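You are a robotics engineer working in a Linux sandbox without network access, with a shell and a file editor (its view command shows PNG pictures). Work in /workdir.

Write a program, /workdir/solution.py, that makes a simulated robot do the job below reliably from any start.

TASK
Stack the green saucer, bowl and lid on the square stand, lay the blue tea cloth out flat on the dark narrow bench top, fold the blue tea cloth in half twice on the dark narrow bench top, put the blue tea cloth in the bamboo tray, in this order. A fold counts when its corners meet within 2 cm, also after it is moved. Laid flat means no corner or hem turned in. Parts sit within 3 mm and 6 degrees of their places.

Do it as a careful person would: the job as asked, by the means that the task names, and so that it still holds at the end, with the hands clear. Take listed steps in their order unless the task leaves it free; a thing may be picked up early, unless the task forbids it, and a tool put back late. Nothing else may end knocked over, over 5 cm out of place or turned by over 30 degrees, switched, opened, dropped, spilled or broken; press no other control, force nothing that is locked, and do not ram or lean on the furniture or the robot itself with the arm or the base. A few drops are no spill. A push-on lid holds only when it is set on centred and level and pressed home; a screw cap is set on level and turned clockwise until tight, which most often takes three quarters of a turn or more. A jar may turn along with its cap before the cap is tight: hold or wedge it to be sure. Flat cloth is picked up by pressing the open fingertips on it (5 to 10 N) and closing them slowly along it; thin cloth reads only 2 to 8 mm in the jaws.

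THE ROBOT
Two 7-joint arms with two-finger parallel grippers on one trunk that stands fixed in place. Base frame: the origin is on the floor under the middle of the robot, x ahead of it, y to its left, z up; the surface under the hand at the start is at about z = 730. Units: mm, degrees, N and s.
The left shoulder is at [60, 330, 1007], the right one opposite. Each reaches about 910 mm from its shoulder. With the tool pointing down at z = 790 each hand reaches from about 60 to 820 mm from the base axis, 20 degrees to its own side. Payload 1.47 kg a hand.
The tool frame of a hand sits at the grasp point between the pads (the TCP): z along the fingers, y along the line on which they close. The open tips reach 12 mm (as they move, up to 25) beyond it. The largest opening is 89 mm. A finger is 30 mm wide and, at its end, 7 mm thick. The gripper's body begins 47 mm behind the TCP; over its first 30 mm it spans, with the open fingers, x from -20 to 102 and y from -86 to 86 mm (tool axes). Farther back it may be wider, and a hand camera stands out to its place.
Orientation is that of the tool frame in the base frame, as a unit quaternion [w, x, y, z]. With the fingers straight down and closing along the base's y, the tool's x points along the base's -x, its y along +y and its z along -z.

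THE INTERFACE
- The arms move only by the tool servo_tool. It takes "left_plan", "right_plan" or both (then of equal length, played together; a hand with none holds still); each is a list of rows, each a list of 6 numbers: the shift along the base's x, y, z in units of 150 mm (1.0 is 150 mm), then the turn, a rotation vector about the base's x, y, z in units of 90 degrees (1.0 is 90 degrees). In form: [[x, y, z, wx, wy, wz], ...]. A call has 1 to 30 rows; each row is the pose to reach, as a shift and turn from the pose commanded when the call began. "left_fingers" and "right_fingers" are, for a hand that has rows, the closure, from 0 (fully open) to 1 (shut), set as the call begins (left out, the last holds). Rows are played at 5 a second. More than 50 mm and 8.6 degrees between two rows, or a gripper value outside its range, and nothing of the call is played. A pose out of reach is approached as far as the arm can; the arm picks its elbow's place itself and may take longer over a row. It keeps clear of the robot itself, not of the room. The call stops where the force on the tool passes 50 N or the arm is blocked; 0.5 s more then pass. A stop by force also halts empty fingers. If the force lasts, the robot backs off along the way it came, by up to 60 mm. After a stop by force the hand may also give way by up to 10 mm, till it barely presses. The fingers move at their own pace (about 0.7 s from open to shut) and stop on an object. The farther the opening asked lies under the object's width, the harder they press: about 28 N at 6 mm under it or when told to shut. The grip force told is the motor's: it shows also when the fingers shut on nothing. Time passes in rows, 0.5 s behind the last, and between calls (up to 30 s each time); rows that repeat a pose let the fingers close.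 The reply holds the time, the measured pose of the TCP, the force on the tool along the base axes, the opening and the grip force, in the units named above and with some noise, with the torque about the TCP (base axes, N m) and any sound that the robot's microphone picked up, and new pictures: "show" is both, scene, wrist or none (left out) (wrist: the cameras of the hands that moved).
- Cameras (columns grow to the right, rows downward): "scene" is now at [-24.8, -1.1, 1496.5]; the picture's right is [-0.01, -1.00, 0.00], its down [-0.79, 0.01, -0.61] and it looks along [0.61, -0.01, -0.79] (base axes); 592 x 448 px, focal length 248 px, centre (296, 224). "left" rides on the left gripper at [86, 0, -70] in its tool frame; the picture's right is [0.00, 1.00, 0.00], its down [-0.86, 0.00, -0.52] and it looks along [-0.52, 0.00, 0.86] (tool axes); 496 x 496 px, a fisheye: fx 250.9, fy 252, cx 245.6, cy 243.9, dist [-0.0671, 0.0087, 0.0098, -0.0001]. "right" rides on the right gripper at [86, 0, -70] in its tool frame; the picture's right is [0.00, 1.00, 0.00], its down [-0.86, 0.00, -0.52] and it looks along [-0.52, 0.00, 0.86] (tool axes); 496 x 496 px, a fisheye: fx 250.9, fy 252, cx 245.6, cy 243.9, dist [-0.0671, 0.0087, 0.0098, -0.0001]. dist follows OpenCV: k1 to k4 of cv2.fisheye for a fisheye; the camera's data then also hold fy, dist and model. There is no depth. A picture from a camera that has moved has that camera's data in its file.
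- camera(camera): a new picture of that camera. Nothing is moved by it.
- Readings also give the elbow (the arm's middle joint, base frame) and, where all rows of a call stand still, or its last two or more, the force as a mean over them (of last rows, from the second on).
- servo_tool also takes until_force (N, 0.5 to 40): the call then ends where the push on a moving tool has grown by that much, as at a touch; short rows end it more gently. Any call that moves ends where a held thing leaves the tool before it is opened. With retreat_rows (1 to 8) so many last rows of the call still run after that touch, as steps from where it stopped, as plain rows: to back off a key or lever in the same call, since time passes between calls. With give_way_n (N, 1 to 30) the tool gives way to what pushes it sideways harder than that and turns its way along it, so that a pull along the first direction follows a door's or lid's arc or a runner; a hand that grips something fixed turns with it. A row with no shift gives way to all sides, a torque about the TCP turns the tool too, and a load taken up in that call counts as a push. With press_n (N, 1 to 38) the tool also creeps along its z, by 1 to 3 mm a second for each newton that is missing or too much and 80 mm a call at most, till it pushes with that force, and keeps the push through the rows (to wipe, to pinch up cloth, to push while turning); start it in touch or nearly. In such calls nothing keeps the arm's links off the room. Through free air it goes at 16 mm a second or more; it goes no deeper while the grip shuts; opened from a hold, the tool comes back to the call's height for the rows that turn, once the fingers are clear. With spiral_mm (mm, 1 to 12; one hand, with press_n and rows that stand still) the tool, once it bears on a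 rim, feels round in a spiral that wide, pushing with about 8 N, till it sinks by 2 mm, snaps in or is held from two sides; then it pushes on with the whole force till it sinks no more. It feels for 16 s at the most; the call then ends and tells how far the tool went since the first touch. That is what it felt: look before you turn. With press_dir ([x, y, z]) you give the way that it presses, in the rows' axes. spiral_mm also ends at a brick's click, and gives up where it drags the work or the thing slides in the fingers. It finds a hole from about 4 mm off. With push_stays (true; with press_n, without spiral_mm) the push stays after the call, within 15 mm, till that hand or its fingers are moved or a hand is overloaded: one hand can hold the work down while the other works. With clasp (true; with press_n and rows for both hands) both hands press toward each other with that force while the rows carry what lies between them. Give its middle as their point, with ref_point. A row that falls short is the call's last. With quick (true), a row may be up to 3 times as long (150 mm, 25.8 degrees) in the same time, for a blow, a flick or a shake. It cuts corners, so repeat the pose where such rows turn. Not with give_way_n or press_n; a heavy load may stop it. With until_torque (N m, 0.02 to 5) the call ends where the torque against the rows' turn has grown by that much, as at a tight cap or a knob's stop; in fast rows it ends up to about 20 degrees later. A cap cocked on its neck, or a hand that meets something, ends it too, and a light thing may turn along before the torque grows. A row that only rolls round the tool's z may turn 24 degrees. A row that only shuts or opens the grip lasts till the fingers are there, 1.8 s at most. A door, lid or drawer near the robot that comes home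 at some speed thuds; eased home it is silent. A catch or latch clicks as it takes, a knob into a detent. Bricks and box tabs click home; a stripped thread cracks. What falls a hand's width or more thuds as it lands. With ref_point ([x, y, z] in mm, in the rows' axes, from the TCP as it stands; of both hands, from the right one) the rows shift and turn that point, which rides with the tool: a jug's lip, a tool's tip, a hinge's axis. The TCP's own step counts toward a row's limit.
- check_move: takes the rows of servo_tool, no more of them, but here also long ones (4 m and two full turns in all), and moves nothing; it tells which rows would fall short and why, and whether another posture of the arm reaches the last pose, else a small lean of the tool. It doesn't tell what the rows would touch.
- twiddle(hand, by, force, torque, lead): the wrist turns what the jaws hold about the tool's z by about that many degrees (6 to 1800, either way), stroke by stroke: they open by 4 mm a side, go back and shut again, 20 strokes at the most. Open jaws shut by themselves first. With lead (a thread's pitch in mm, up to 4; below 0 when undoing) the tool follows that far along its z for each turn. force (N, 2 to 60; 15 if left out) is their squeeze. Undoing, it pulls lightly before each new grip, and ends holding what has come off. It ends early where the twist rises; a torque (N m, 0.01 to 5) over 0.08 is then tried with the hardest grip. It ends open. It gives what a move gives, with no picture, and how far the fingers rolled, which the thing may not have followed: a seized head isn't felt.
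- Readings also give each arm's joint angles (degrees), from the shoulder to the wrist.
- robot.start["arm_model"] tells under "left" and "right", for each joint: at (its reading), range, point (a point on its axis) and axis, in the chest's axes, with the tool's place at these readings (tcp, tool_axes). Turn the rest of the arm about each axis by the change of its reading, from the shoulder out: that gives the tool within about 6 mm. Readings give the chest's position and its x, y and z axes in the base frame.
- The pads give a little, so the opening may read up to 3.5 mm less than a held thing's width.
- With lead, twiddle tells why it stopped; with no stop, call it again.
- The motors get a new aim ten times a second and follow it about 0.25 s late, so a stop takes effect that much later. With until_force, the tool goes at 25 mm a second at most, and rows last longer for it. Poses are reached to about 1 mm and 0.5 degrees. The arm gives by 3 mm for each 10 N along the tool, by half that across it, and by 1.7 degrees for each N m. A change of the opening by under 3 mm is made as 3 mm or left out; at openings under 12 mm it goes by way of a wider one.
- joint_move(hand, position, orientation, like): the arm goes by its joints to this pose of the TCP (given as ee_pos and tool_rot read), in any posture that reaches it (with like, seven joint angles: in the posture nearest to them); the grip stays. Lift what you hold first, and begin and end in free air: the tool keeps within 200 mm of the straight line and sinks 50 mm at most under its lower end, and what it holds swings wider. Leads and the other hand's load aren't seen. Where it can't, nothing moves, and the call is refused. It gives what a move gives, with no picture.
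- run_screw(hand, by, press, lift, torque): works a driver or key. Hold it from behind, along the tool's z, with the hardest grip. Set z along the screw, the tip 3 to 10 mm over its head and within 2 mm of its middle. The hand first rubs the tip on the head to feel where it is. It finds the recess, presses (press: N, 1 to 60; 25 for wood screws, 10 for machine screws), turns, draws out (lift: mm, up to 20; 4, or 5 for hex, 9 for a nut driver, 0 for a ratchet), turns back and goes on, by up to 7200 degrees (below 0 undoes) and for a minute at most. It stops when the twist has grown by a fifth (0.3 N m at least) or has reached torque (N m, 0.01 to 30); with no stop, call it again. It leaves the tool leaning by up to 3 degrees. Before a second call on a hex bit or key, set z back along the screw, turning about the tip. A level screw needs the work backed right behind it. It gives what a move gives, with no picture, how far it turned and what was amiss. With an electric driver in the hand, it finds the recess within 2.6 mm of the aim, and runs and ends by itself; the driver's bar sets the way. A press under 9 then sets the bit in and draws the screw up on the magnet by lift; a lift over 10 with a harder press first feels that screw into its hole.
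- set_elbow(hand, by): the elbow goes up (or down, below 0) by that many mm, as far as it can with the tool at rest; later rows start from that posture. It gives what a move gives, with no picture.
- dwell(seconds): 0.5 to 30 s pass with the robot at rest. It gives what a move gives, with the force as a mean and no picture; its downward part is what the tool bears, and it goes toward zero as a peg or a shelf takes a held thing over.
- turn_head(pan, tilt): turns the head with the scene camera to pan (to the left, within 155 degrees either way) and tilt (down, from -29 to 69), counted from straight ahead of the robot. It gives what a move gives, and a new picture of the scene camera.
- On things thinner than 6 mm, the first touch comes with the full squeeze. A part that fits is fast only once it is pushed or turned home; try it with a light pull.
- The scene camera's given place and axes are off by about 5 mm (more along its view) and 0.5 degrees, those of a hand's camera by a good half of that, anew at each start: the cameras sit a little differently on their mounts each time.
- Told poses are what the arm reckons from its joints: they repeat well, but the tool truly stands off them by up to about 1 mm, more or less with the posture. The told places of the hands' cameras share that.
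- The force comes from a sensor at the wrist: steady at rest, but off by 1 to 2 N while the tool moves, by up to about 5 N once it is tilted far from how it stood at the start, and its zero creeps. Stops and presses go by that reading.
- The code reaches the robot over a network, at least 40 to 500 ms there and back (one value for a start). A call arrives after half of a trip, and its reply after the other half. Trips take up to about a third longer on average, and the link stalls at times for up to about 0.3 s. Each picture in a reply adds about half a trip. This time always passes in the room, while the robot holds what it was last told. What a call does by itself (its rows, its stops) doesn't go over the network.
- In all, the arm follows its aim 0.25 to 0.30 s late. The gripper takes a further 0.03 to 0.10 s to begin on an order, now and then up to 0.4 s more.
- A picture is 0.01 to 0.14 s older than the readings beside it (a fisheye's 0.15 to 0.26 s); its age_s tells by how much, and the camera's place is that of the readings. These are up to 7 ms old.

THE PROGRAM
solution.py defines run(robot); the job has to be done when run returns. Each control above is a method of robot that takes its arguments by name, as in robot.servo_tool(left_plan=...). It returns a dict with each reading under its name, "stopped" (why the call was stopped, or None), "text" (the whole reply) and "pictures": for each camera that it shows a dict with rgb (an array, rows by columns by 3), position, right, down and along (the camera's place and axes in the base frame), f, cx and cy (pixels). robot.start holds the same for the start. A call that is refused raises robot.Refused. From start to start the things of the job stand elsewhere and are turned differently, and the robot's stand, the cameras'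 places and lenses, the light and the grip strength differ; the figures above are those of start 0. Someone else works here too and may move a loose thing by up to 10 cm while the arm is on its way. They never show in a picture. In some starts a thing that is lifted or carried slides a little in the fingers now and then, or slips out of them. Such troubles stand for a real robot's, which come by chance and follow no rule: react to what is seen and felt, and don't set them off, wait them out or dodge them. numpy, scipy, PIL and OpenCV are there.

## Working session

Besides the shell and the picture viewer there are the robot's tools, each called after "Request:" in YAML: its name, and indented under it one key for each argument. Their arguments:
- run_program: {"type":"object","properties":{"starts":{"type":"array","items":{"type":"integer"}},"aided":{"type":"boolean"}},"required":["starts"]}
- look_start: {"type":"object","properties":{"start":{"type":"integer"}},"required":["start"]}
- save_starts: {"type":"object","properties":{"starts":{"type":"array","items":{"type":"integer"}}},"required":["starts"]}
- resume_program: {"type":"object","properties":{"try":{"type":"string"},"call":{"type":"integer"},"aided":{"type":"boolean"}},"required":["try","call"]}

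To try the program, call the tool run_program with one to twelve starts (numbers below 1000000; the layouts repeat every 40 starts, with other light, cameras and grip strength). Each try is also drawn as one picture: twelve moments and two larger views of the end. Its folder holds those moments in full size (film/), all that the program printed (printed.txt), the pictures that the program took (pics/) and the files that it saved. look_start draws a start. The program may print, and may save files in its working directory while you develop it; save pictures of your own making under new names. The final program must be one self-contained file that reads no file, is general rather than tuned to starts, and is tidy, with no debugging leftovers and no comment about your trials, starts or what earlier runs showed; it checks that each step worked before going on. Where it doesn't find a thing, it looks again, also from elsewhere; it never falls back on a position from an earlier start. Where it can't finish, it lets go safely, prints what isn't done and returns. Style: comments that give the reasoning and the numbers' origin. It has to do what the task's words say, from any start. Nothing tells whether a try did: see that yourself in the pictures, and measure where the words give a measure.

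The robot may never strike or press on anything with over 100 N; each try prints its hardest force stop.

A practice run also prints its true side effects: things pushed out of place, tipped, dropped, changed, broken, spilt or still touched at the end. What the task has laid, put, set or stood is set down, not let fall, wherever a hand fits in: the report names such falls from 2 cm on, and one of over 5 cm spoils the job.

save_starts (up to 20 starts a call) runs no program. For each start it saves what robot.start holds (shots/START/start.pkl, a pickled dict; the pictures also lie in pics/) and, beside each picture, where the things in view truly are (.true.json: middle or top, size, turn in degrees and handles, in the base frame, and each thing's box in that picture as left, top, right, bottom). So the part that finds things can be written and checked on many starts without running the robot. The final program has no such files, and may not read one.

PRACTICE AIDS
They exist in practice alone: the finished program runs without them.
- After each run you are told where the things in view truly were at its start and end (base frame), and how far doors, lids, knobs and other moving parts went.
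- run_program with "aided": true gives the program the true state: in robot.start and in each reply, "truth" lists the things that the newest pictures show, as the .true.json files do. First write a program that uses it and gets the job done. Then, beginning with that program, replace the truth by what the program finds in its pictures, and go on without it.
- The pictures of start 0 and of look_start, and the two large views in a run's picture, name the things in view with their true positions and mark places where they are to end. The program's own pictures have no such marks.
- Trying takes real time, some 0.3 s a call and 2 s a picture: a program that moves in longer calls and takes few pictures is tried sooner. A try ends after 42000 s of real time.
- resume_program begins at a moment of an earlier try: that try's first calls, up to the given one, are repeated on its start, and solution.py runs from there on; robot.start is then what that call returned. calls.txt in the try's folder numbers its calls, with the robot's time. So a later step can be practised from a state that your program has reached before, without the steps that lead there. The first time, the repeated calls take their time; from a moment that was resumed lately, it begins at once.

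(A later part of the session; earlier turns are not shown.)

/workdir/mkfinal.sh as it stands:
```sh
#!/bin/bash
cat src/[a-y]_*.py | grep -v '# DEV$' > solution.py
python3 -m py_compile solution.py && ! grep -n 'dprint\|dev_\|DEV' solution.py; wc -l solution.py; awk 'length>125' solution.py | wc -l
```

```bash
cd /workdir && cat src/i_fold.py src/j_job.py
```

```text
# ---------------------------------------------------------------- folding and putting away

FAR_RIGHT, FAR_LEFT = 1, 2      # among Cloth.corners


def pad_pose(xy, z, gap, toward, lean, yaw):
    """The pose that has the edge of the lower pad at a place and height, the fingers leaning toward a bearing."""
    reach, rise = gap / 2 * unit(lean) + short_by(gap) * unit(lean - 90)
    return pose(xy + reach * unit(toward), BENCH_Z + z + rise, toward + yaw, lean * unit(toward))


class Folder:
    """Folds the flat cloth twice and puts it in the tray.

    A pinched pleat shifts two layers against each other, so once the cloth is
    doubled, it is only slid whole or taken by its faces.
    """

    HAND = "right"      # for what one hand does: the tray is on its side
    NEAREST_END = 188.0  # x: the robot keeps a finger 180 mm out from its own stand, and the finger has to pass the end

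    def __init__(self, hands):
        self.hands, self.bench, self.arms = hands, hands.bench, hands.arms
        self.to_turn = 0        # degrees by which the folded cloth has still to be turned

    def persist(self, cloth, z, act, can_act, done):
        """Act on the cloth and look at it again, till it is seen to be done."""
        for _ in range(9):
            try:
                act(cloth)
            except Disturbed as trouble:
                print(f"Folding the cloth: {trouble}; looking again.")
                dprint('  !!', trouble)  # DEV
                self.hands.let_go()
            cloth = self.hands.see(self.HAND, BENCH_Z + z)
            if done(cloth):
                return cloth
            if not can_act(cloth):
                break
        raise Spoilt

    def first_fold(self, flat):
        return self.persist(flat, 2, self.halve, Cloth.is_flat, Cloth.is_halved)

    def second_fold(self, strip):
        def done(packet):
            return packet.is_quartered() and self.corners_meet(packet, FAR_RIGHT)

        return self.persist(strip, 3, self.quarter, Cloth.is_halved, done)

    def store(self, packet):
        return self.persist(packet, 6, self.bring_to_tray, Cloth.is_packet, self.in_tray)

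    def corners_meet(self, packet, corner):
        """Whether the four tips lie together at this corner. From above, one that curls up looks as if it lay flat.

        Seen at a slant across each of the two open sides, a raised tip shifts outward by its height times the slant."""
        place, out = packet.corners[corner], bearing(packet.corners[corner] - packet.corners[corner - 2])
        for side in (-1, 1):
            view = self.bench.glance(self.HAND, place, out + 45 * side)
            seen, way = find_cloth(view, self.bench.wall, packet.z), unit(out + 20 * side)
            if seen is None:
                return False
            tips = np.array([cloth.outline[np.argmax(cloth.outline @ way)] for cloth in (packet, seen)])
            cameras = np.array([packet.view.place, view.place])
            slants = (tips - cameras[:, :2]) / (cameras[:, 2:] - packet.z)
            height = (tips[1] - tips[0]) @ way / ((slants[1] - slants[0]) @ way)
            set_back = (place - tips[1] + height * slants[1]) @ unit(out - 45 * side)
            dev_state('tip', 'h %.1f back %.1f = %.1f slant %.2f sees %s' % (height, set_back, np.hypot(height, set_back), norm(slants[1]), view.project(at_height(place, packet.z + 25)).round()))  # DEV
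            if LENIENT[0]: continue  # DEV
            if np.hypot(height, set_back) > 19:
                return False
        return True

    def halve(self, cloth):
        """Lift the cloth by the middles of two sides, so that its own weight brings the halves together."""
        hands = self.hands
        near_right, far_right, far_left, near_left = cloth.corners
        ends = {"left": (near_left + far_left) / 2, "right": (near_right + far_right) / 2}
        across = bearing(ends["left"] - ends["right"])
        grips = {hand: end - SIDE[hand] * 20 * unit(across) for hand, end in ends.items()}
        hands.pinch({hand: within_reach(hand, pose(grips[hand], BENCH_Z, LAYING_YAW[hand] + across - 90))
                     for hand in HANDS}, cloth)
        span, lane = norm(grips["left"] - grips["right"]), np.mean(hands.lane())
        lifted = {hand: within_reach(hand, pose((cloth.middle[0] - 30, lane + SIDE[hand] * (span / 2 - 1)),
                                                BENCH_Z + HALF + 30, LAYING_YAW[hand])) for hand in HANDS}
        hands.move({hand: [raised(self.arms.at[hand], 100), lifted[hand]] for hand in HANDS}, step=20, hold=1)
        dev_state('up')  # DEV
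        hands.check_held(HANDS)
        # Draw the hanging halves over the front edge, and let go with the fingers trailing so that the fold lies down.
        hands.follow([(-10, 165, 0)], step=20, hold=2)
        hands.follow([(-10, 87, 0), (50, 53, 0), (110, 30, -17), (172, 13, -35)], step=20, hold=1)
        dev_state('drawn')  # DEV
        self.arms.stay(HANDS, 3, gap=27)
        hands.follow([(200, 48, -35), (170, 130, 0)], step=30)
        hands.expected = np.array([self.bench.edge + 115, lane])

    def shove(self, cloth, middle, to, by=0):
        """Bring a folded cloth's middle to a place under two pressing fingertips, square to the bench and turned so much."""
        lean = max((lean_to_reach(self.HAND, xy) for xy in (middle, to)), key=norm)
        self.hands.touch({self.HAND: pose(middle, BENCH_Z + 4, cloth.yaw - (180 if by else 270), lean)}, 70, 5, cloth)
        self.to_turn = 0
        # In a quarter turn the cloth lags behind the fingers by some 2 degrees.
        self.hands.slide({self.HAND: to - middle}, 5, {self.HAND: 1.02 * (by - cloth.yaw)})
        self.hands.expected = np.asarray(to)

    def overhang(self, cloth, length, wanted):
        """How far a folded cloth overhangs the front edge, if it lies as wanted. Else None, after shoving it there."""
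        edge = find_edge(cloth.view, self.bench.edge)
        x = max(edge - wanted, self.NEAREST_END) + length / 2
        middle = cloth.corners[1:3].mean(0) - length / 2 * unit(cloth.yaw)
        dprint('   over %.1f yaw %.1f' % (edge + length / 2 - middle[0], cloth.yaw))  # DEV
        right, left = self.hands.lane()
        if self.to_turn:
            self.shove(cloth, cloth.corners.mean(0), (x, (right + left) / 2 - 10), self.to_turn)
        elif abs(middle[0] - x) > 2.5 or abs(cloth.yaw) > 3:
            self.shove(cloth, middle, (x, np.clip(middle[1], right + 90, left - 120)))
        else:
            return edge + length / 2 - middle[0]
        return None

    def take_end(self, cloth, length, overhang, aside=0):
        """Take the overhanging end by its faces, so far to the right of its middle.

        Returns the hand's pose as a function of the way from that end, its lean, and how deep the end is in the jaws."""
        hand, hands, arms, ahead, wide = self.HAND, self.hands, self.arms, cloth.yaw, 86
        near = cloth.corners[1:3].mean(0) - length * unit(ahead) + aside * unit(ahead - 90)

        def at(along, z, lean, gap=0):
            return within_reach(hand, pad_pose(near + along * unit(ahead), z, gap, ahead, lean, -90))

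        # Work near the robot's body takes the shoulder far round, so begin with the arm untwisted.
        self.bench.park(hand)
        if self.bench.travel(hand, at(-15, 60, 10, wide), z=820, gap=wide):
            raise Disturbed("the hand did not get to the front edge")
        # The lean brings one pad below the bench's top while the other is still above it. Near the robot's body
        # there is only room to lean less, to go less deep and to pass the end more closely.
        for lean, below, clear in ((28, -22, 8), (24, -22, 8), *((21, -18, clear) for clear in (8, 6.5, 5, 3.5))):
            slope, closing = np.tan(np.radians(lean)), 17 - lean / 2
            stops = [(-clear - 15, 60, lean - 5), (-clear, 10, lean - 5), (-clear, -4, lean - 5),
                     (-3 - below * slope, below, lean)]
            if arms.reaches({hand: [at(along - 1, z, tilt + 0.5, wide) for along, z, tilt in stops]
                             + [at(overhang, closing, lean + 1)]}, step=8):
                break
        else:  # DEV
            dprint('   no way down')  # DEV
        over, *down = (at(*stop, wide) for stop in stops)
        hands.move({hand: [over]}, hold=1)
        if not cloth.shows_in(self.bench.picture(hand)):
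            raise Disturbed("the cloth was moved")
        arms.go(hand, *down, step=8, hold=1)
        arms.go(hand, at(overhang + 2, below, lean, wide), step=3, until_force=3)
        under = min((arms.measured(hand) - at(0, 0, lean, wide))[:2] @ unit(ahead) - 1, overhang)
        scoop = (under, below), (under + 2, 2), (overhang + 8, closing)
        hands.move({hand: [at(along, z, lean, wide) for along, z in scoop]}, step=6, hold=1)
        dev_state('up%.0f' % under, 'lean %d clear %.1f' % (lean, clear))  # DEV
        # The jaws are quicker than the arm: closed in one go, the lower pad would push the end over.
        for gap in np.linspace(wide, 14, 6)[1:]:
            arms.go(hand, at(overhang + 8, closing, lean, gap), gap=gap, hold=1)
        arms.stay([hand], 2, gap=0)
        dev_state('shut')  # DEV
        hands.tighten([hand], 10)
        return at, lean, -below / unit(lean)[0]

    def quarter(self, strip):
        """Lay the strip along x with its near end over the front edge; once it lies so, carry that end to the other."""
        hand, hands = self.HAND, self.hands
        # A left turn brings its open side from the front to the right.
        self.to_turn = 90 * (strip.widths.mean() > strip.depths.mean())
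        # Both layers have to overhang by some 10 mm for a pad to get under; at 25 mm the open end droops.
        overhang = self.overhang(strip, FULL, 16)
        if overhang is None:
            return
        # The loose corners flap sooner than the folded side, so hold it nearer to them.
        at, lean, depth = self.take_end(strip, FULL, overhang, aside=20)
        # What is in the jaws lies down beyond the fingertips, and slides on by 2 mm as it falls.
        # A way down steeper than 45 degrees would roll the fold too far.
        last = FULL - depth - 2
        hands.move({hand: [at(40, 55, 0.8 * lean), at(last - 70, 55, 0), at(last, 11, -10)]}, step=11, hold=1)
        dev_state('over', 'moved end %.1f lean %s' % (at(last, 0, 0)[0], self.arms.at[hand][4:]))  # DEV
        self.arms.stay([hand], 3, gap=40)
        hands.withdraw([hand])
        hands.expected = strip.corners[1:3].mean(0) - HALF / 2 * unit(strip.yaw)
        self.to_turn = 90       # that brings the first fold to the front, and the corners to the outside of the bend

    def in_tray(self, packet):
        self.bench.locate_tray()
        dprint('   out of tray %.0f' % outside(packet.outline, self.bench.tray, TRAY_INSIDE).max())  # DEV
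        if outside(packet.outline, self.bench.tray, TRAY_INSIDE).max() > 1:
            return False
        # The fingers leave a dent in the fold, and a layer that has slid shows in the outline by its whole shift.
        if not (packet.is_quartered(within=13) and self.corners_meet(packet, FAR_LEFT)):
            raise Spoilt
        return True

    def trailing(self, xy, z, heading=-90, lean=35, gap=0):
        """The pose that draws the packet toward a heading, the fingers pointing back at it."""
        return within_reach(self.HAND, pad_pose(np.asarray(xy, float), z, gap, heading + 180, lean, -270))

    def trail_in(self):
        """Draw the hanging packet onto the bench, round a bend and over the tray's rim. Returns where the fingers end.

        Let down on the flat top, a corner that flares may be turned under; the front edge brushes it back."""
        edge, tray, (rim, left) = self.bench.edge, self.bench.tray.place[:2], self.hands.lane()
        y, last = min(rim + 220, left - 105), tray - [0, 45]      # its middle trails 45 mm behind
        # It hangs down by 120 mm, and its layers flare by up to 25.
        way = [self.trailing((edge + x, y), z, 0, lean)
               for x, z, lean in ((-35, 165, 15), (-35, 80, 15), (30, 50, 25), (90, 42, 25))]
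        # It follows like a trailer whose axle is 108 mm behind the grip. The axle's bend is wider than half the
        # packet, so that the inner side is drawn too and not pushed.
        bend = 110
        for heading in np.arange(0, -91, -10):
            axle = (tray[0] - bend, y - bend) + bend * unit(heading + 90)
            way.append(self.trailing(axle + 108 * unit(heading), 42, heading, 25))
        way += [self.trailing(last + [0, 50], 28), self.trailing(last, 16)]
        self.hands.move({self.HAND: way[:1]}, step=15, hold=2)
        dev_state('edge')  # DEV
        self.hands.move({self.HAND: way[1:]}, step=12, hold=1)
        dev_state('in')  # DEV
        return last

    def bring_to_tray(self, packet):
        """Take the packet by its first fold and trail it into the tray.

        Held there, neither fold can roll, and the dragging draws all four layers straight."""
        hand, hands, bench = self.HAND, self.hands, self.bench
        if outside(packet.middle, bench.tray, TRAY_INSIDE) < 0:
            return self.shove(packet, packet.corners.mean(0), bench.tray.place[:2])
        overhang = self.overhang(packet, HALF, 20)
        if overhang is None:
            return
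        at, lean, _ = self.take_end(packet, HALF, overhang)
        hands.move({hand: [at(50, 90, lean), at(100, 160, 10)]}, step=15)
        dev_state('hang')  # DEV
        for _ in range(3):
            hands.check_held([hand])
            last = self.trail_in()
            if shows_tray(bench.picture(hand), bench.tray):
                break
            print("The tray is no longer where it was; looking for it.")
            dprint('  !! tray moved')  # DEV
            hands.move({hand: [self.trailing(last + [0, 30], 70), self.trailing(last + [0, 90], 170, lean=10)]}, step=15)
            bench.locate_tray()
        else:
            raise Disturbed("the tray keeps moving")
        hands.move({hand: [self.trailing(last, 16, gap=24)]}, gap=24, hold=2)
        hands.move({hand: [self.trailing(last - [0, 30], 40, gap=24), self.trailing(last, 130, lean=0, gap=24)]}, step=15)
        hands.expected = bench.tray.place[:2]


# ---------------------------------------------------------------- the job

class Job:
    """The steps in their order, and which of them are still to do."""

    STEPS = ("stack the tea set", "lay the cloth flat", "fold the cloth twice", "put the cloth in the tray")
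    LANE = 298.0    # the cloth's side, and what it may lie off the middle or askew

    def __init__(self, robot):
        self.bench = Bench(robot)
        self.stacker, self.hands = Stacker(self.bench), ClothHands(self.bench)
        self.left_to_do = list(self.STEPS)
        self.stand_was = None   # where the stand has to be put back

    def stack(self):
        self.bench.survey()
        for part in PARTS:
            self.stacker.stack(part)
        self.left_to_do = list(self.STEPS[1:])

    def make_room(self):
        missing = self.LANE - np.ptp(self.hands.lane())
        if missing > 0:
            if self.stand_was is None:
                self.stand_was = self.bench.stand.place[:2]
            self.bench.park("right")
            self.stacker.make_room(missing + 20)

    def do_cloth(self):
        for _ in range(8):
            self.left_to_do = list(self.STEPS[1:])
            self.make_room()
            folder = Folder(self.hands)
            try:
                flat = Spreader(self.hands).spread()
                self.left_to_do.pop(0)
                packet = folder.second_fold(folder.first_fold(flat))
                self.left_to_do.pop(0)
                self.bench.locate_tray()
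                folder.store(packet)
                self.left_to_do.pop(0)
                return
            except Spoilt:
                print("The folds are not neat; laying the cloth flat again.")
                dprint('  !! SPOILT')  # DEV
        raise Failed("the cloth's folds did not come out neat")

    def clear_up(self):
        """Put the stand back if it was in the way, see that the stack has held, and take the hands off the bench."""
        self.bench.park("right")
        if self.STEPS[0] not in self.left_to_do:
            self.stacker.locate_stand()
            if self.stand_was is not None and not self.stacker.push_stand(self.stand_was):
                self.left_to_do.append("put the stand back")
            if not self.stacker.centred(PARTS[-1], within=4):
                self.left_to_do.insert(0, self.STEPS[0])
        self.bench.park("left")


def run(robot):
    job = Job(robot)
    for steps in ((job.stack, job.do_cloth), (job.hands.let_go, job.clear_up)):
        try:
            for step in steps:
                step()
        except (Failed, robot.Refused) as trouble:
            print(f"Stopping: {trouble}.")
    print("Not done: " + "; ".join(job.left_to_do) + "." if job.left_to_do else "The job is done.")
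```

```bash
cd /workdir && ./mkfinal.sh && grep -n 'LENIENT' solution.py; python3 -m pyflakes solution.py 2>/dev/null; cp solution.py cand_093.py; cp -r src src_old15; ls runs | tail -5; cat dev/s3.py
```

```text
1956 solution.py
0
101_start487
101_start488
101_start490
101_start492
101_start493
_run=run
def run(robot):
    robot=Spy(robot); SPY[0]=robot
    rng=np.random.default_rng(STARTNO); victim=PARTS[[2,1,2,0,2,1][STARTNO%6]]; share=rng.uniform(0.55,1.0); done=[False]
    C0=Stacker.carry; J0=Job.stack
    def carry(self,part,xy,liked):
        if part is victim and not done[0]:
            done[0]=True; a=self.arms.at['left'][:2]
            r=C0(self,part,xy+(a-xy)/norm(a-xy)*rng.uniform(0,35),liked)
            self.arms.go('left',self.arms.at['left']+[*((xy-a)/norm(xy-a)*20),0,0,0,0],gap=min(part.grip_width+22,89),hold=3)
            self.bench.picture('left'); t=TRUE[NAME[part.name]]
            dprint('DROP',part.name,np.subtract(t['centre'],self.bench.stand.place).round(),'tilt',t['tilt'])
            return r
        return C0(self,part,xy,liked)
    def stack(self):
        BEN[0]=self.bench; J0(self)
    Stacker.carry=carry; Job.stack=stack; Job.do_cloth=lambda s:None
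    try: _run(robot)
    finally:
        dprint('END',dev_stack()); save_log()
```

Request:
run_program:
  starts: [9000,9002,9005,9006,9009,9013,9016,9021,9027,9029,9033,9036]

```text
start 9000: the program ran to its end; ended at 700 s after 293 calls; force stops 0; side effects: none; picture: runs/102_start9000/film.png
truly, at the start (base frame, mm): square brewing stand middle [685.0, 291.0, 737.0], turned -162.0 degrees; green saucer middle [679.0, 449.0, 739.0], turned 128.0 degrees; brewing bowl middle [479.0, 407.0, 753.0], turned 20.0 degrees; brewing bowl lid middle [516.0, 249.0, 743.0], turned 66.0 degrees; blue tea cloth middle [691.0, 56.0, 746.0], its own corners [[672.0, 8.0, 731.0], [674.0, 114.0, 731.0], [755.0, 147.0, 731.0], [699.0, -77.0, 731.0]], 33% lying open; dark narrow bench top top [624.0, -265.0, 730.0], turned -90.0 degrees; cloth tray top [600.0, -255.0, 735.0], turned -90.0 degrees; bamboo tray middle [600.0, -255.0, 739.0], turned -90.0 degrees; upper lantern storey middle [510.0, -455.0, 750.0], turned -90.0 degrees
truly, at the end (base frame, mm): square brewing stand middle [685.0, 291.0, 737.0], turned -162.0 degrees; green saucer middle [685.0, 290.0, 748.0], turned 128.0 degrees; brewing bowl middle [685.0, 290.0, 767.0], turned 20.0 degrees; brewing bowl lid middle [685.0, 291.0, 797.0], turned 66.0 degrees; blue tea cloth middle [602.0, -261.0, 738.0], its own corners [[664.0, -189.0, 738.0], [667.0, -195.0, 736.0], [670.0, -201.0, 736.0], [665.0, -199.0, 736.0]], 27% lying open; dark narrow bench top top [624.0, -265.0, 730.0], turned -90.0 degrees; cloth tray top [600.0, -255.0, 735.0], turned -90.0 degrees; upper lantern storey middle [510.0, -455.0, 750.0], turned -90.0 degrees; small pink petal middle [388.0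, 697.0, 769.0], turned 0.0 degrees; lantern floor middle [510.0, -555.0, 745.0], turned -90.0 degrees; small pink petal middle [458.0, 731.0, 769.0], turned 0.0 degrees; small pink petal middle [388.0, 765.0, 769.0], turned 0.0 degrees; bamboo tray middle [600.0, -255.0, 739.0], turned -90.0 degrees; large lantern roof middle [635.0, -500.0, 753.0], turned -90.0 degrees; petal rack middle [453.0, 765.0, 740.0], turned -90.0 degrees; small pink petal middle [458.0, 799.0, 769.0], turned 0.0 degrees
The job is done.

start 9002: the program ran to its end; ended at 569 s after 259 calls; force stops 0; side effects: none; picture: runs/102_start9002/film.png
truly, at the start (base frame, mm): square brewing stand middle [672.0, 284.0, 737.0], turned 116.0 degrees; green saucer middle [727.0, 459.0, 739.0], turned -75.0 degrees; brewing bowl middle [538.0, 424.0, 753.0], turned -180.0 degrees; brewing bowl lid middle [502.0, 169.0, 743.0], turned -29.0 degrees; blue tea cloth middle [722.0, 45.0, 746.0], its own corners [[710.0, 3.0, 731.0], [691.0, 120.0, 732.0], [833.0, 89.0, 731.0], [754.0, -59.0, 731.0]], 29% lying open; dark narrow bench top top [624.0, -215.0, 730.0], turned -90.0 degrees; cloth tray top [600.0, -205.0, 735.0], turned -90.0 degrees; bamboo tray middle [600.0, -205.0, 739.0], turned -90.0 degrees; upper lantern storey middle [510.0, -405.0, 750.0], turned -90.0 degrees; large lantern roof middle [635.0, -450.0, 753.0], turned -90.0 degrees; finished pagoda lantern middle [778.0, -480.0, 869.0], turned -90.0 degrees; lantern floor middle [510.0, -505.0, 745.0], turned -90.0 degrees
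truly, at the end (base frame, mm): square brewing stand middle [672.0, 284.0, 737.0], turned 116.0 degrees; green saucer middle [672.0, 284.0, 748.0], turned -75.0 degrees; brewing bowl middle [672.0, 284.0, 767.0], turned -180.0 degrees; brewing bowl lid middle [673.0, 284.0, 797.0], turned -29.0 degrees; blue tea cloth middle [599.0, -209.0, 738.0], its own corners [[663.0, -143.0, 737.0], [664.0, -146.0, 737.0], [664.0, -145.0, 736.0], [656.0, -139.0, 739.0]], 28% lying open; dark narrow bench top top [624.0, -215.0, 730.0], turned -90.0 degrees; cloth tray top [600.0, -205.0, 735.0], turned -90.0 degrees; upper lantern storey middle [510.0, -405.0, 750.0], turned -90.0 degrees; lantern floor middle [510.0, -505.0, 745.0], turned -90.0 degrees; small pink petal middle [388.0, 747.0, 769.0], turned 0.0 degrees; lotus bud middle [527.0, 763.0, 796.0], turned -90.0 degrees; large lantern roof middle [635.0, -450.0, 753.0], turned -90.0 degrees; frog finial middle [500.0, -620.0, 746.0], turned -90.0 degrees; small pink petal middle [458.0, 781.0, 769.0], turned 0.0 degrees; bamboo tray middle [600.0, -205.0, 739.0], turned -90.0 degrees; small pink petal middle [388.0, 815.0, 769.0], turned 0.0 degrees
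The job is done.

start 9005: the program ran to its end; ended at 575 s after 295 calls; force stops 0; side effects: none; picture: runs/102_start9005/film.png
truly, at the start (base frame, mm): square brewing stand middle [564.0, 241.0, 737.0], turned 133.0 degrees; green saucer middle [523.0, 413.0, 739.0], turned -14.0 degrees; brewing bowl middle [396.0, 399.0, 753.0], turned -38.0 degrees; brewing bowl lid middle [372.0, 276.0, 743.0], turned -160.0 degrees; blue tea cloth middle [547.0, -3.0, 748.0], its own corners [[526.0, -46.0, 733.0], [513.0, 74.0, 731.0], [614.0, 91.0, 731.0], [568.0, -135.0, 731.0]], 35% lying open; dark narrow bench top top [524.0, -265.0, 730.0], turned -90.0 degrees; cloth tray top [500.0, -255.0, 735.0], turned -90.0 degrees; bamboo tray middle [500.0, -255.0, 739.0], turned -90.0 degrees
truly, at the end (base frame, mm): square brewing stand middle [564.0, 241.0, 737.0], turned 133.0 degrees; green saucer middle [565.0, 241.0, 748.0], turned -16.0 degrees; brewing bowl middle [564.0, 240.0, 767.0], turned -38.0 degrees; brewing bowl lid middle [563.0, 240.0, 797.0], turned -160.0 degrees; blue tea cloth middle [502.0, -259.0, 738.0], its own corners [[568.0, -192.0, 737.0], [566.0, -196.0, 736.0], [565.0, -194.0, 736.0], [562.0, -188.0, 738.0]], 27% lying open; dark narrow bench top top [524.0, -265.0, 730.0], turned -90.0 degrees; cloth tray top [500.0, -255.0, 735.0], turned -90.0 degrees; upper lantern storey middle [410.0, -455.0, 750.0], turned -90.0 degrees; lotus bud middle [427.0, 713.0, 796.0], turned -90.0 degrees; lantern floor middle [410.0, -555.0, 745.0], turned -90.0 degrees; bamboo tray middle [500.0, -255.0, 739.0], turned -90.0 degrees; large lantern roof middle [535.0, -500.0, 753.0], turned -90.0 degrees; small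 pink petal middle [288.0, 697.0, 769.0], turned 0.0 degrees; small pink petal middle [358.0, 731.0, 769.0], turned 0.0 degrees; finished pagoda lantern middle [678.0, -530.0, 869.0], turned -90.0 degrees; small pink petal middle [288.0, 765.0, 769.0], turned 0.0 degrees
The job is done.

start 9006: the program ran to its end; ended at 8060 s after 3578 calls; force stops 0; side effects: none; picture: runs/102_start9006/film.png
truly, at the start (base frame, mm): square brewing stand middle [621.0, 270.0, 737.0], turned 74.0 degrees; green saucer middle [609.0, 428.0, 739.0], turned 171.0 degrees; brewing bowl middle [466.0, 370.0, 753.0], turned -72.0 degrees; brewing bowl lid middle [477.0, 158.0, 743.0], turned -143.0 degrees; blue tea cloth middle [649.0, 62.0, 751.0], its own corners [[614.0, 23.0, 731.0], [609.0, 139.0, 731.0], [636.0, 106.0, 773.0], [679.0, -36.0, 731.0]], 25% lying open; dark narrow bench top top [624.0, -265.0, 730.0], turned -90.0 degrees; cloth tray top [600.0, -255.0, 735.0], turned -90.0 degrees; bamboo tray middle [600.0, -255.0, 739.0], turned -90.0 degrees; upper lantern storey middle [510.0, -455.0, 750.0], turned -90.0 degrees
truly, at the end (base frame, mm): square brewing stand middle [621.0, 271.0, 737.0], turned 74.0 degrees; green saucer middle [621.0, 272.0, 748.0], turned 160.0 degrees; brewing bowl middle [621.0, 272.0, 767.0], turned -72.0 degrees; brewing bowl lid middle [622.0, 272.0, 797.0], turned -143.0 degrees; blue tea cloth middle [515.0, 25.0, 733.0], its own corners [[485.0, -112.0, 740.0], [481.0, -114.0, 735.0], [440.0, 156.0, 731.0], [432.0, 131.0, 731.0]], 48% lying open; dark narrow bench top top [624.0, -265.0, 730.0], turned -90.0 degrees; cloth tray top [600.0, -255.0, 735.0], turned -90.0 degrees; upper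 lantern storey middle [510.0, -455.0, 750.0], turned -90.0 degrees; lotus bud middle [527.0, 713.0, 796.0], turned -90.0 degrees; small pink petal middle [388.0, 697.0, 769.0], turned 0.0 degrees; lantern floor middle [510.0, -555.0, 745.0], turned -90.0 degrees; small pink petal middle [458.0, 731.0, 769.0], turned 0.0 degrees; small pink petal middle [388.0, 765.0, 769.0], turned 0.0 degrees; bamboo tray middle [600.0, -255.0, 739.0], turned -90.0 degrees; large lantern roof middle [635.0, -500.0, 753.0], turned -90.0 degrees; petal rack middle [453.0, 765.0, 740.0], turned -90.0 degrees
The folds are not neat; laying the cloth flat again.
Spreading the cloth: the fingers are empty; looking again.
The folds are not neat; laying the cloth flat again.
Spreading the cloth: the fingers caught nothing; looking again.
The folds are not neat; laying the cloth flat again.
The folds are not neat; laying the cloth flat again.
Spreading the cloth: the fingers caught nothing; looking again.
The folds are not neat; laying the cloth flat again.
The folds are not neat; laying the cloth flat again.
The folds are not neat; laying the cloth flat again.
The folds are not neat; laying the cloth flat again.
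Stopping: the cloth's folds did not come out neat.
Not done: fold the cloth twice; put the cloth in the tray.

start 9009: the program ran to its end; ended at 608 s after 300 calls; force stops 0; side effects: none; picture: runs/102_start9009/film.png
truly, at the start (base frame, mm): square brewing stand middle [678.0, 211.0, 737.0], turned 95.0 degrees; green saucer middle [724.0, 373.0, 739.0], turned -124.0 degrees; brewing bowl middle [523.0, 362.0, 753.0], turned 172.0 degrees; brewing bowl lid middle [522.0, 214.0, 743.0], turned 133.0 degrees; blue tea cloth middle [675.0, 5.0, 747.0], its own corners [[670.0, -41.0, 731.0], [666.0, 62.0, 731.0], [746.0, 94.0, 731.0], [693.0, -123.0, 731.0]], 31% lying open; dark narrow bench top top [624.0, -265.0, 730.0], turned -90.0 degrees; cloth tray top [600.0, -255.0, 735.0], turned -90.0 degrees; bamboo tray middle [600.0, -255.0, 739.0], turned -90.0 degrees; upper lantern storey middle [510.0, -455.0, 750.0], turned -90.0 degrees
truly, at the end (base frame, mm): square brewing stand middle [678.0, 211.0, 737.0], turned 95.0 degrees; green saucer middle [679.0, 210.0, 748.0], turned -124.0 degrees; brewing bowl middle [680.0, 210.0, 767.0], turned 172.0 degrees; brewing bowl lid middle [680.0, 210.0, 797.0], turned 133.0 degrees; blue tea cloth middle [602.0, -261.0, 738.0], its own corners [[671.0, -196.0, 736.0], [663.0, -197.0, 736.0], [662.0, -192.0, 738.0], [667.0, -195.0, 737.0]], 27% lying open; dark narrow bench top top [624.0, -265.0, 730.0], turned -90.0 degrees; cloth tray top [600.0, -255.0, 735.0], turned -90.0 degrees; upper lantern storey middle [510.0, -455.0, 750.0], turned -90.0 degrees; small pink petal middle [388.0, 697.0, 769.0], turned 0.0 degrees; lantern floor middle [510.0, -555.0, 745.0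], turned -90.0 degrees; small pink petal middle [458.0, 731.0, 769.0], turned 0.0 degrees; small pink petal middle [388.0, 765.0, 769.0], turned 0.0 degrees; bamboo tray middle [600.0, -255.0, 739.0], turned -90.0 degrees; large lantern roof middle [635.0, -500.0, 753.0], turned -90.0 degrees; petal rack middle [453.0, 765.0, 740.0], turned -90.0 degrees; small pink petal middle [458.0, 799.0, 769.0], turned 0.0 degrees
The job is done.

start 9013: the program ran to its end; ended at 700 s after 290 calls; force stops 0; side effects: none; picture: runs/102_start9013/film.png
truly, at the start (base frame, mm): square brewing stand middle [632.0, 311.0, 737.0], turned -100.0 degrees; green saucer middle [603.0, 483.0, 739.0], turned 120.0 degrees; brewing bowl middle [442.0, 470.0, 753.0], turned -38.0 degrees; brewing bowl lid middle [484.0, 253.0, 743.0], turned 69.0 degrees; blue tea cloth middle [723.0, 99.0, 748.0], its own corners [[703.0, 48.0, 736.0], [690.0, 166.0, 732.0], [806.0, 178.0, 731.0], [748.0, -8.0, 731.0]], 31% lying open; dark narrow bench top top [624.0, -165.0, 730.0], turned -90.0 degrees; cloth tray top [600.0, -155.0, 735.0], turned -90.0 degrees; bamboo tray middle [600.0, -155.0, 739.0], turned -90.0 degrees; upper lantern storey middle [510.0, -355.0, 750.0], turned -90.0 degrees
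truly, at the end (base frame, mm): square brewing stand middle [632.0, 311.0, 737.0], turned -100.0 degrees; green saucer middle [632.0, 311.0, 748.0], turned 120.0 degrees; brewing bowl middle [631.0, 312.0, 767.0], turned -38.0 degrees; brewing bowl lid middle [631.0, 311.0, 797.0], turned 69.0 degrees; blue tea cloth middle [600.0, -159.0, 738.0], its own corners [[664.0, -90.0, 739.0], [666.0, -94.0, 737.0], [666.0, -93.0, 736.0], [656.0, -85.0, 739.0]], 27% lying open; dark narrow bench top top [624.0, -165.0, 730.0], turned -90.0 degrees; cloth tray top [600.0, -155.0, 735.0], turned -90.0 degrees; upper lantern storey middle [510.0, -355.0, 750.0], turned -90.0 degrees; lantern floor middle [510.0, -455.0, 745.0], turned -90.0 degrees; frog finial middle [500.0, -570.0, 746.0], turned -90.0 degrees; large lantern roof middle [635.0, -400.0, 753.0], turned -90.0 degrees; small pink petal middle [388.0, 797.0, 769.0], turned 0.0 degrees; lotus bud middle [527.0, 813.0, 796.0], turned -90.0 degrees; bamboo tray middle [600.0, -155.0, 739.0], turned -90.0 degrees; lantern plinth middle [640.0, -580.0, 748.0], turned -90.0 degrees; small pink petal middle [458.0, 831.0, 769.0], turned 0.0 degrees
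The job is done.

start 9016: the program ran to its end; ended at 618 s after 298 calls; force stops 0; side effects: none; picture: runs/102_start9016/film.png
truly, at the start (base frame, mm): square brewing stand middle [609.0, 273.0, 737.0], turned -177.0 degrees; green saucer middle [660.0, 442.0, 739.0], turned 154.0 degrees; brewing bowl middle [453.0, 468.0, 753.0], turned -109.0 degrees; brewing bowl lid middle [383.0, 367.0, 743.0], turned -16.0 degrees; blue tea cloth middle [561.0, 37.0, 747.0], its own corners [[567.0, -11.0, 731.0], [539.0, 88.0, 730.0], [646.0, 116.0, 731.0], [591.0, -78.0, 731.0]], 31% lying open; dark narrow bench top top [524.0, -215.0, 730.0], turned -90.0 degrees; cloth tray top [500.0, -205.0, 735.0], turned -90.0 degrees; bamboo tray middle [500.0, -205.0, 739.0], turned -90.0 degrees; lotus bud middle [427.0, 763.0, 796.0], turned -90.0 degrees; upper lantern storey middle [410.0, -405.0, 750.0], turned -90.0 degrees
truly, at the end (base frame, mm): square brewing stand middle [609.0, 273.0, 737.0], turned -177.0 degrees; green saucer middle [610.0, 273.0, 748.0], turned 133.0 degrees; brewing bowl middle [609.0, 272.0, 767.0], turned -109.0 degrees; brewing bowl lid middle [609.0, 272.0, 797.0], turned -15.0 degrees; blue tea cloth middle [503.0, -206.0, 738.0], its own corners [[570.0, -140.0, 737.0], [565.0, -141.0, 736.0], [565.0, -139.0, 746.0], [569.0, -143.0, 744.0]], 26% lying open; dark narrow bench top top [524.0, -215.0, 730.0], turned -90.0 degrees; cloth tray top [500.0, -205.0, 735.0], turned -90.0 degrees; upper lantern storey middle [410.0, -405.0, 750.0], turned -90.0 degrees; lantern floor middle [410.0, -505.0, 745.0], turned -90.0 degrees; large lantern roof middle [535.0, -450.0, 753.0], turned -90.0 degrees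; lotus bud middle [427.0, 763.0, 796.0], turned -90.0 degrees; bamboo tray middle [500.0, -205.0, 739.0], turned -90.0 degrees; finished pagoda lantern middle [678.0, -480.0, 869.0], turned -90.0 degrees; frog finial middle [400.0, -620.0, 746.0], turned -90.0 degrees; small pink petal middle [288.0, 747.0, 769.0], turned 0.0 degrees; small pink petal middle [358.0, 781.0, 769.0], turned 0.0 degrees
The job is done.

start 9021: the program ran to its end; ended at 1092 s after 511 calls; force stops 0; side effects: none; picture: runs/102_start9021/film.png
truly, at the start (base frame, mm): square brewing stand middle [568.0, 308.0, 737.0], turned 66.0 degrees; green saucer middle [569.0, 467.0, 739.0], turned -79.0 degrees; brewing bowl middle [384.0, 395.0, 753.0], turned -31.0 degrees; brewing bowl lid middle [370.0, 127.0, 743.0], turned 80.0 degrees; blue tea cloth middle [607.0, 5.0, 747.0], its own corners [[606.0, -50.0, 731.0], [589.0, 57.0, 731.0], [666.0, 96.0, 731.0], [645.0, -112.0, 731.0]], 30% lying open; dark narrow bench top top [524.0, -265.0, 730.0], turned -90.0 degrees; cloth tray top [500.0, -255.0, 735.0], turned -90.0 degrees; bamboo tray middle [500.0, -255.0, 739.0], turned -90.0 degrees; finished pagoda lantern middle [678.0, -530.0, 869.0], turned -90.0 degrees; large lantern roof middle [535.0, -500.0, 753.0], turned -90.0 degrees; upper lantern storey middle [410.0, -455.0, 750.0], turned -90.0 degrees
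truly, at the end (base frame, mm): square brewing stand middle [568.0, 310.0, 737.0], turned 67.0 degrees; green saucer middle [569.0, 311.0, 748.0], turned -77.0 degrees; brewing bowl middle [569.0, 310.0, 767.0], turned -67.0 degrees; brewing bowl lid middle [570.0, 310.0, 797.0], turned 79.0 degrees; blue tea cloth middle [505.0, -253.0, 739.0], its own corners [[568.0, -189.0, 739.0], [572.0, -193.0, 736.0], [565.0, -185.0, 744.0], [566.0, -189.0, 742.0]], 26% lying open; dark narrow bench top top [524.0, -265.0, 730.0], turned -90.0 degrees; cloth tray top [500.0, -255.0, 735.0], turned -90.0 degrees; upper lantern storey middle [410.0, -455.0, 750.0], turned -90.0 degrees; lotus bud middle [427.0, 713.0, 796.0], turned -90.0 degrees; bamboo tray middle [500.0, -255.0, 739.0], turned -90.0 degrees; lantern floor middle [410.0, -555.0, 745.0], turned -90.0 degrees; large lantern roof middle [535.0, -500.0, 753.0], turned -90.0 degrees; small pink petal middle [288.0, 697.0, 769.0], turned 0.0 degrees; small pink petal middle [358.0, 731.0, 769.0], turned 0.0 degrees; finished pagoda lantern middle [678.0, -530.0, 869.0], turned -90.0 degrees; small pink petal middle [288.0, 765.0, 769.0], turned 0.0 degrees
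The folds are not neat; laying the cloth flat again.
The job is done.

start 9027: the program ran to its end; ended at 5997 s after 2647 calls; force stops 0; side effects: none; picture: runs/102_start9027/film.png
truly, at the start (base frame, mm): square brewing stand middle [726.0, 199.0, 737.0], turned -67.0 degrees; green saucer middle [768.0, 401.0, 739.0], turned 50.0 degrees; brewing bowl middle [622.0, 358.0, 753.0], turned -130.0 degrees; brewing bowl lid middle [569.0, 234.0, 743.0], turned -73.0 degrees; blue tea cloth middle [777.0, 60.0, 745.0], its own corners [[768.0, 8.0, 731.0], [742.0, 120.0, 731.0], [881.0, 114.0, 731.0], [794.0, -67.0, 731.0]], 30% lying open; dark narrow bench top top [724.0, -265.0, 730.0], turned -90.0 degrees; cloth tray top [700.0, -255.0, 735.0], turned -90.0 degrees; bamboo tray middle [700.0, -255.0, 739.0], turned -90.0 degrees; upper lantern storey middle [610.0, -455.0, 750.0], turned -90.0 degrees
truly, at the end (base frame, mm): square brewing stand middle [726.0, 202.0, 737.0], turned -67.0 degrees; green saucer middle [726.0, 202.0, 748.0], turned 40.0 degrees; brewing bowl middle [726.0, 203.0, 767.0], turned -130.0 degrees; brewing bowl lid middle [727.0, 203.0, 797.0], turned -73.0 degrees; blue tea cloth middle [660.0, 1.0, 732.0], its own corners [[539.0, 148.0, 741.0], [792.0, 118.0, 744.0], [788.0, -144.0, 731.0], [516.0, -125.0, 731.0]], 97% lying open; dark narrow bench top top [724.0, -265.0, 730.0], turned -90.0 degrees; cloth tray top [700.0, -257.0, 735.0], turned -91.0 degrees; small pink petal middle [488.0, 697.0, 769.0], turned 0.0 degrees; upper lantern storey middle [610.0, -455.0, 750.0], turned -90.0 degrees; small pink petal middle [488.0, 765.0, 769.0], turned 0.0 degrees; small pink petal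 middle [558.0, 731.0, 769.0], turned 0.0 degrees; lantern floor middle [610.0, -555.0, 745.0], turned -90.0 degrees; petal rack middle [553.0, 765.0, 740.0], turned -90.0 degrees; small pink petal middle [488.0, 833.0, 769.0], turned 0.0 degrees; bamboo tray middle [700.0, -257.0, 739.0], turned -91.0 degrees; frog finial middle [600.0, -670.0, 746.0], turned -90.0 degrees
Spreading the cloth: the fingers caught nothing; looking again.
Spreading the cloth: the fingers caught nothing; looking again.
Folding the cloth: the fingers caught nothing; looking again.
The folds are not neat; laying the cloth flat again.
Spreading the cloth: the fingers caught nothing; looking again.
The folds are not neat; laying the cloth flat again.
Spreading the cloth: the fingers caught nothing; looking again.
Stopping: the cloth could not be laid flat.
Not done: lay the cloth flat; fold the cloth twice; put the cloth in the tray.

start 9029: the program ran to its end; ended at 626 s after 293 calls; force stops 0; side effects: none; picture: runs/102_start9029/film.png
truly, at the start (base frame, mm): square brewing stand middle [636.0, 235.0, 737.0], turned -68.0 degrees; green saucer middle [691.0, 388.0, 739.0], turned -175.0 degrees; brewing bowl middle [482.0, 407.0, 753.0], turned -16.0 degrees; brewing bowl lid middle [473.0, 205.0, 743.0], turned -70.0 degrees; blue tea cloth middle [631.0, 32.0, 748.0], its own corners [[645.0, -12.0, 731.0], [595.0, 79.0, 732.0], [686.0, 121.0, 731.0], [658.0, -94.0, 731.0]], 32% lying open; dark narrow bench top top [624.0, -265.0, 730.0], turned -90.0 degrees; cloth tray top [600.0, -255.0, 735.0], turned -90.0 degrees; bamboo tray middle [600.0, -255.0, 739.0], turned -90.0 degrees; upper lantern storey middle [510.0, -455.0, 750.0], turned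 -90.0 degrees
truly, at the end (base frame, mm): square brewing stand middle [636.0, 235.0, 737.0], turned -68.0 degrees; green saucer middle [636.0, 236.0, 748.0], turned -175.0 degrees; brewing bowl middle [636.0, 236.0, 767.0], turned -17.0 degrees; brewing bowl lid middle [636.0, 236.0, 797.0], turned -70.0 degrees; blue tea cloth middle [600.0, -260.0, 738.0], its own corners [[666.0, -192.0, 737.0], [665.0, -194.0, 736.0], [664.0, -193.0, 736.0], [658.0, -188.0, 739.0]], 27% lying open; dark narrow bench top top [624.0, -265.0, 730.0], turned -90.0 degrees; cloth tray top [600.0, -255.0, 735.0], turned -90.0 degrees; upper lantern storey middle [510.0, -455.0, 750.0], turned -90.0 degrees; small pink petal middle [388.0, 697.0, 769.0], turned 0.0 degrees; lantern floor middle [510.0, -555.0, 745.0], turned -90.0 degrees; small pink petal middle [458.0, 731.0, 769.0], turned 0.0 degrees; small pink petal middle [388.0, 765.0, 769.0], turned 0.0 degrees; bamboo tray middle [600.0, -255.0, 739.0], turned -90.0 degrees; large lantern roof middle [635.0, -500.0, 753.0], turned -90.0 degrees; petal rack middle [453.0, 765.0, 740.0], turned -90.0 degrees; small pink petal middle [458.0, 799.0, 769.0], turned 0.0 degrees
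The job is done.

start 9033: the program ran to its end; ended at 922 s after 412 calls; force stops 0; side effects: none; picture: runs/102_start9033/film.png
truly, at the start (base frame, mm): square brewing stand middle [584.0, 232.0, 737.0], turned 18.0 degrees; green saucer middle [686.0, 382.0, 739.0], turned -81.0 degrees; brewing bowl middle [472.0, 377.0, 753.0], turned 77.0 degrees; brewing bowl lid middle [446.0, 259.0, 743.0], turned 91.0 degrees; blue tea cloth middle [722.0, -5.0, 747.0], its own corners [[697.0, -66.0, 733.0], [695.0, 53.0, 731.0], [766.0, 95.0, 731.0], [755.0, -133.0, 731.0]], 33% lying open; dark narrow bench top top [624.0, -265.0, 730.0], turned -90.0 degrees; cloth tray top [600.0, -255.0, 735.0], turned -90.0 degrees; bamboo tray middle [600.0, -255.0, 739.0], turned -90.0 degrees; upper lantern storey middle [510.0, -455.0, 750.0], turned -90.0 degrees
truly, at the end (base frame, mm): square brewing stand middle [584.0, 232.0, 737.0], turned 18.0 degrees; green saucer middle [585.0, 232.0, 748.0], turned -85.0 degrees; brewing bowl middle [585.0, 233.0, 767.0], turned 77.0 degrees; brewing bowl lid middle [585.0, 234.0, 797.0], turned 91.0 degrees; blue tea cloth middle [600.0, -260.0, 738.0], its own corners [[664.0, -194.0, 737.0], [667.0, -195.0, 736.0], [664.0, -196.0, 736.0], [658.0, -190.0, 739.0]], 27% lying open; dark narrow bench top top [624.0, -265.0, 730.0], turned -90.0 degrees; cloth tray top [600.0, -255.0, 735.0], turned -90.0 degrees; upper lantern storey middle [510.0, -455.0, 750.0], turned -90.0 degrees; lotus bud middle [527.0, 712.0, 796.0], turned -90.0 degrees; small pink petal middle [388.0, 697.0, 769.0], turned 0.0 degrees; lantern floor middle [510.0, -555.0, 745.0], turned -90.0 degrees; small pink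 petal middle [458.0, 731.0, 769.0], turned 0.0 degrees; small pink petal middle [388.0, 765.0, 769.0], turned 0.0 degrees; bamboo tray middle [600.0, -255.0, 739.0], turned -90.0 degrees; large lantern roof middle [635.0, -500.0, 753.0], turned -90.0 degrees; petal rack middle [453.0, 765.0, 740.0], turned -90.0 degrees
Spreading the cloth: the fingers caught nothing; looking again.
The job is done.

start 9036: the program ran to its end; ended at 513 s after 261 calls; force stops 0; side effects: none; picture: runs/102_start9036/film.png
truly, at the start (base frame, mm): square brewing stand middle [524.0, 213.0, 737.0], turned 82.0 degrees; green saucer middle [538.0, 396.0, 739.0], turned 121.0 degrees; brewing bowl middle [365.0, 418.0, 753.0], turned -25.0 degrees; brewing bowl lid middle [390.0, 263.0, 743.0], turned 139.0 degrees; blue tea cloth middle [585.0, 9.0, 749.0], its own corners [[571.0, -44.0, 731.0], [532.0, 71.0, 732.0], [657.0, 112.0, 731.0], [608.0, -117.0, 731.0]], 34% lying open; dark narrow bench top top [524.0, -265.0, 730.0], turned -90.0 degrees; cloth tray top [500.0, -255.0, 735.0], turned -90.0 degrees; bamboo tray middle [500.0, -255.0, 739.0], turned -90.0 degrees; upper lantern storey middle [410.0, -455.0, 750.0], turned -90.0 degrees
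truly, at the end (base frame, mm): square brewing stand middle [524.0, 213.0, 737.0], turned 82.0 degrees; green saucer middle [523.0, 213.0, 748.0], turned 121.0 degrees; brewing bowl middle [523.0, 214.0, 767.0], turned -25.0 degrees; brewing bowl lid middle [523.0, 214.0, 797.0], turned 140.0 degrees; blue tea cloth middle [500.0, -257.0, 738.0], its own corners [[565.0, -189.0, 737.0], [563.0, -194.0, 737.0], [563.0, -193.0, 736.0], [559.0, -184.0, 740.0]], 26% lying open; dark narrow bench top top [524.0, -265.0, 730.0], turned -90.0 degrees; cloth tray top [500.0, -255.0, 735.0], turned -90.0 degrees; upper lantern storey middle [410.0, -455.0, 750.0], turned -90.0 degrees; lotus bud middle [427.0, 712.0, 796.0], turned -90.0 degrees; bamboo tray middle [500.0, -255.0, 739.0], turned -90.0 degrees; lantern floor middle [410.0, -555.0, 745.0], turned -90.0 degrees; large lantern roof middle [535.0, -500.0, 753.0], turned -90.0 degrees; small pink petal middle [288.0, 697.0, 769.0], turned 0.0 degrees; small pink petal middle [358.0, 731.0, 769.0], turned 0.0 degrees; finished pagoda lantern middle [677.0, -530.0, 869.0], turned -90.0 degrees; small pink petal middle [288.0, 765.0, 769.0], turned 0.0 degrees
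The job is done.
```

```bash
cd /workdir && nproc && ls -la --time-style=full-iso runs/102_start*/film.png && ls runs/102_start9006 && ls runs/102_start9006/pics | wc -l && ls runs/102_start9027/pics | wc -l && head -c 1500 runs/102_start9006/calls.txt
```

```text
2
-rw-r--r-- 1 agent agent 1166625 1970-01-01 00:00:00.000000000 +0000 runs/102_start9000/film.png
-rw-r--r-- 1 agent agent 1211907 1970-01-01 00:00:00.000000000 +0000 runs/102_start9002/film.png
-rw-r--r-- 1 agent agent 1180323 1970-01-01 00:00:00.000000000 +0000 runs/102_start9005/film.png
-rw-r--r-- 1 agent agent 1172630 1970-01-01 00:00:00.000000000 +0000 runs/102_start9006/film.png
-rw-r--r-- 1 agent agent 1176213 1970-01-01 00:00:00.000000000 +0000 runs/102_start9009/film.png
-rw-r--r-- 1 agent agent 1184390 1970-01-01 00:00:00.000000000 +0000 runs/102_start9013/film.png
-rw-r--r-- 1 agent agent 1180658 1970-01-01 00:00:00.000000000 +0000 runs/102_start9016/film.png
-rw-r--r-- 1 agent agent 1178019 1970-01-01 00:00:00.000000000 +0000 runs/102_start9021/film.png
-rw-r--r-- 1 agent agent 1146955 1970-01-01 00:00:00.000000000 +0000 runs/102_start9027/film.png
-rw-r--r-- 1 agent agent 1179196 1970-01-01 00:00:00.000000000 +0000 runs/102_start9029/film.png
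-rw-r--r-- 1 agent agent 1178119 1970-01-01 00:00:00.000000000 +0000 runs/102_start9033/film.png
-rw-r--r-- 1 agent agent 1192260 1970-01-01 00:00:00.000000000 +0000 runs/102_start9036/film.png
calls.txt
film
film.png
pics
printed.txt
solution.py
896
632
1 1.6 s servo_tool
2 4.1 s joint_move
3 6.3 s joint_move
4 6.4 s camera
5 9.2 s servo_tool
6 9.3 s camera
7 11.2 s servo_tool
8 11.4 s camera
9 16.4 s servo_tool
10 18.5 s servo_tool
11 18.6 s camera
12 19.0 s camera
13 21.8 s servo_tool
14 25.6 s joint_move
15 28.2 s servo_tool
16 28.3 s camera
17 30.8 s servo_tool
18 31.0 s camera
19 36.0 s servo_tool
20 38.1 s servo_tool
21 38.2 s camera
22 43.2 s servo_tool
23 45.3 s servo_tool
24 45.4 s camera
25 49.8 s servo_tool
26 50.0 s camera
27 52.4 s servo_tool
28 52.5 s camera
29 56.0 s servo_tool
30 56.1 s camera
31 57.9 s servo_tool
32 58.0 s camera
33 60.0 s servo_tool
34 62.3 s servo_tool
35 62.5 s camera
36 64.5 s servo_tool
37 65.6 s servo_tool
38 68.7 s servo_tool
39 70.4 s servo_tool
40 71.5 s servo_tool
41 73.6 s servo_tool
42 73.7 s camera
43 75.9 s servo_tool
44 76.1 s camera
45 79.0 s servo_tool
46 79.2 s camera
47 81.4 s servo_tool
48 81.5 s camera
49 83.4 s servo_tool
50 85.1 s servo_tool
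51 87.7 s servo_tool
52 87.8 s camera
53 89.7 s servo_tool
54 90.8 s servo_tool
55 92.8 s servo_tool
56 97.2 s servo_tool
57 98.8 s servo_tool
58 99.0 s camera
59 100.7 s servo_tool
60 101.8 s servo_tool
61 103.7 s servo_tool
62 103.9 s camera
63 107.1 s servo_tool
64 107.2 s camera
65 110.6 s servo_tool
66 110.8 s camera
67 112.5 s servo_tool
68 112.7 s camera
69 115.8 s servo_tool
70 118.1 s servo_tool
71 120.8 s servo_tool
72 121.0 s camera
73 123.6 s servo_tool
74 124.7 s servo_tool
75 127.4 s servo_tool
76 129.1 s servo_tool
7
```

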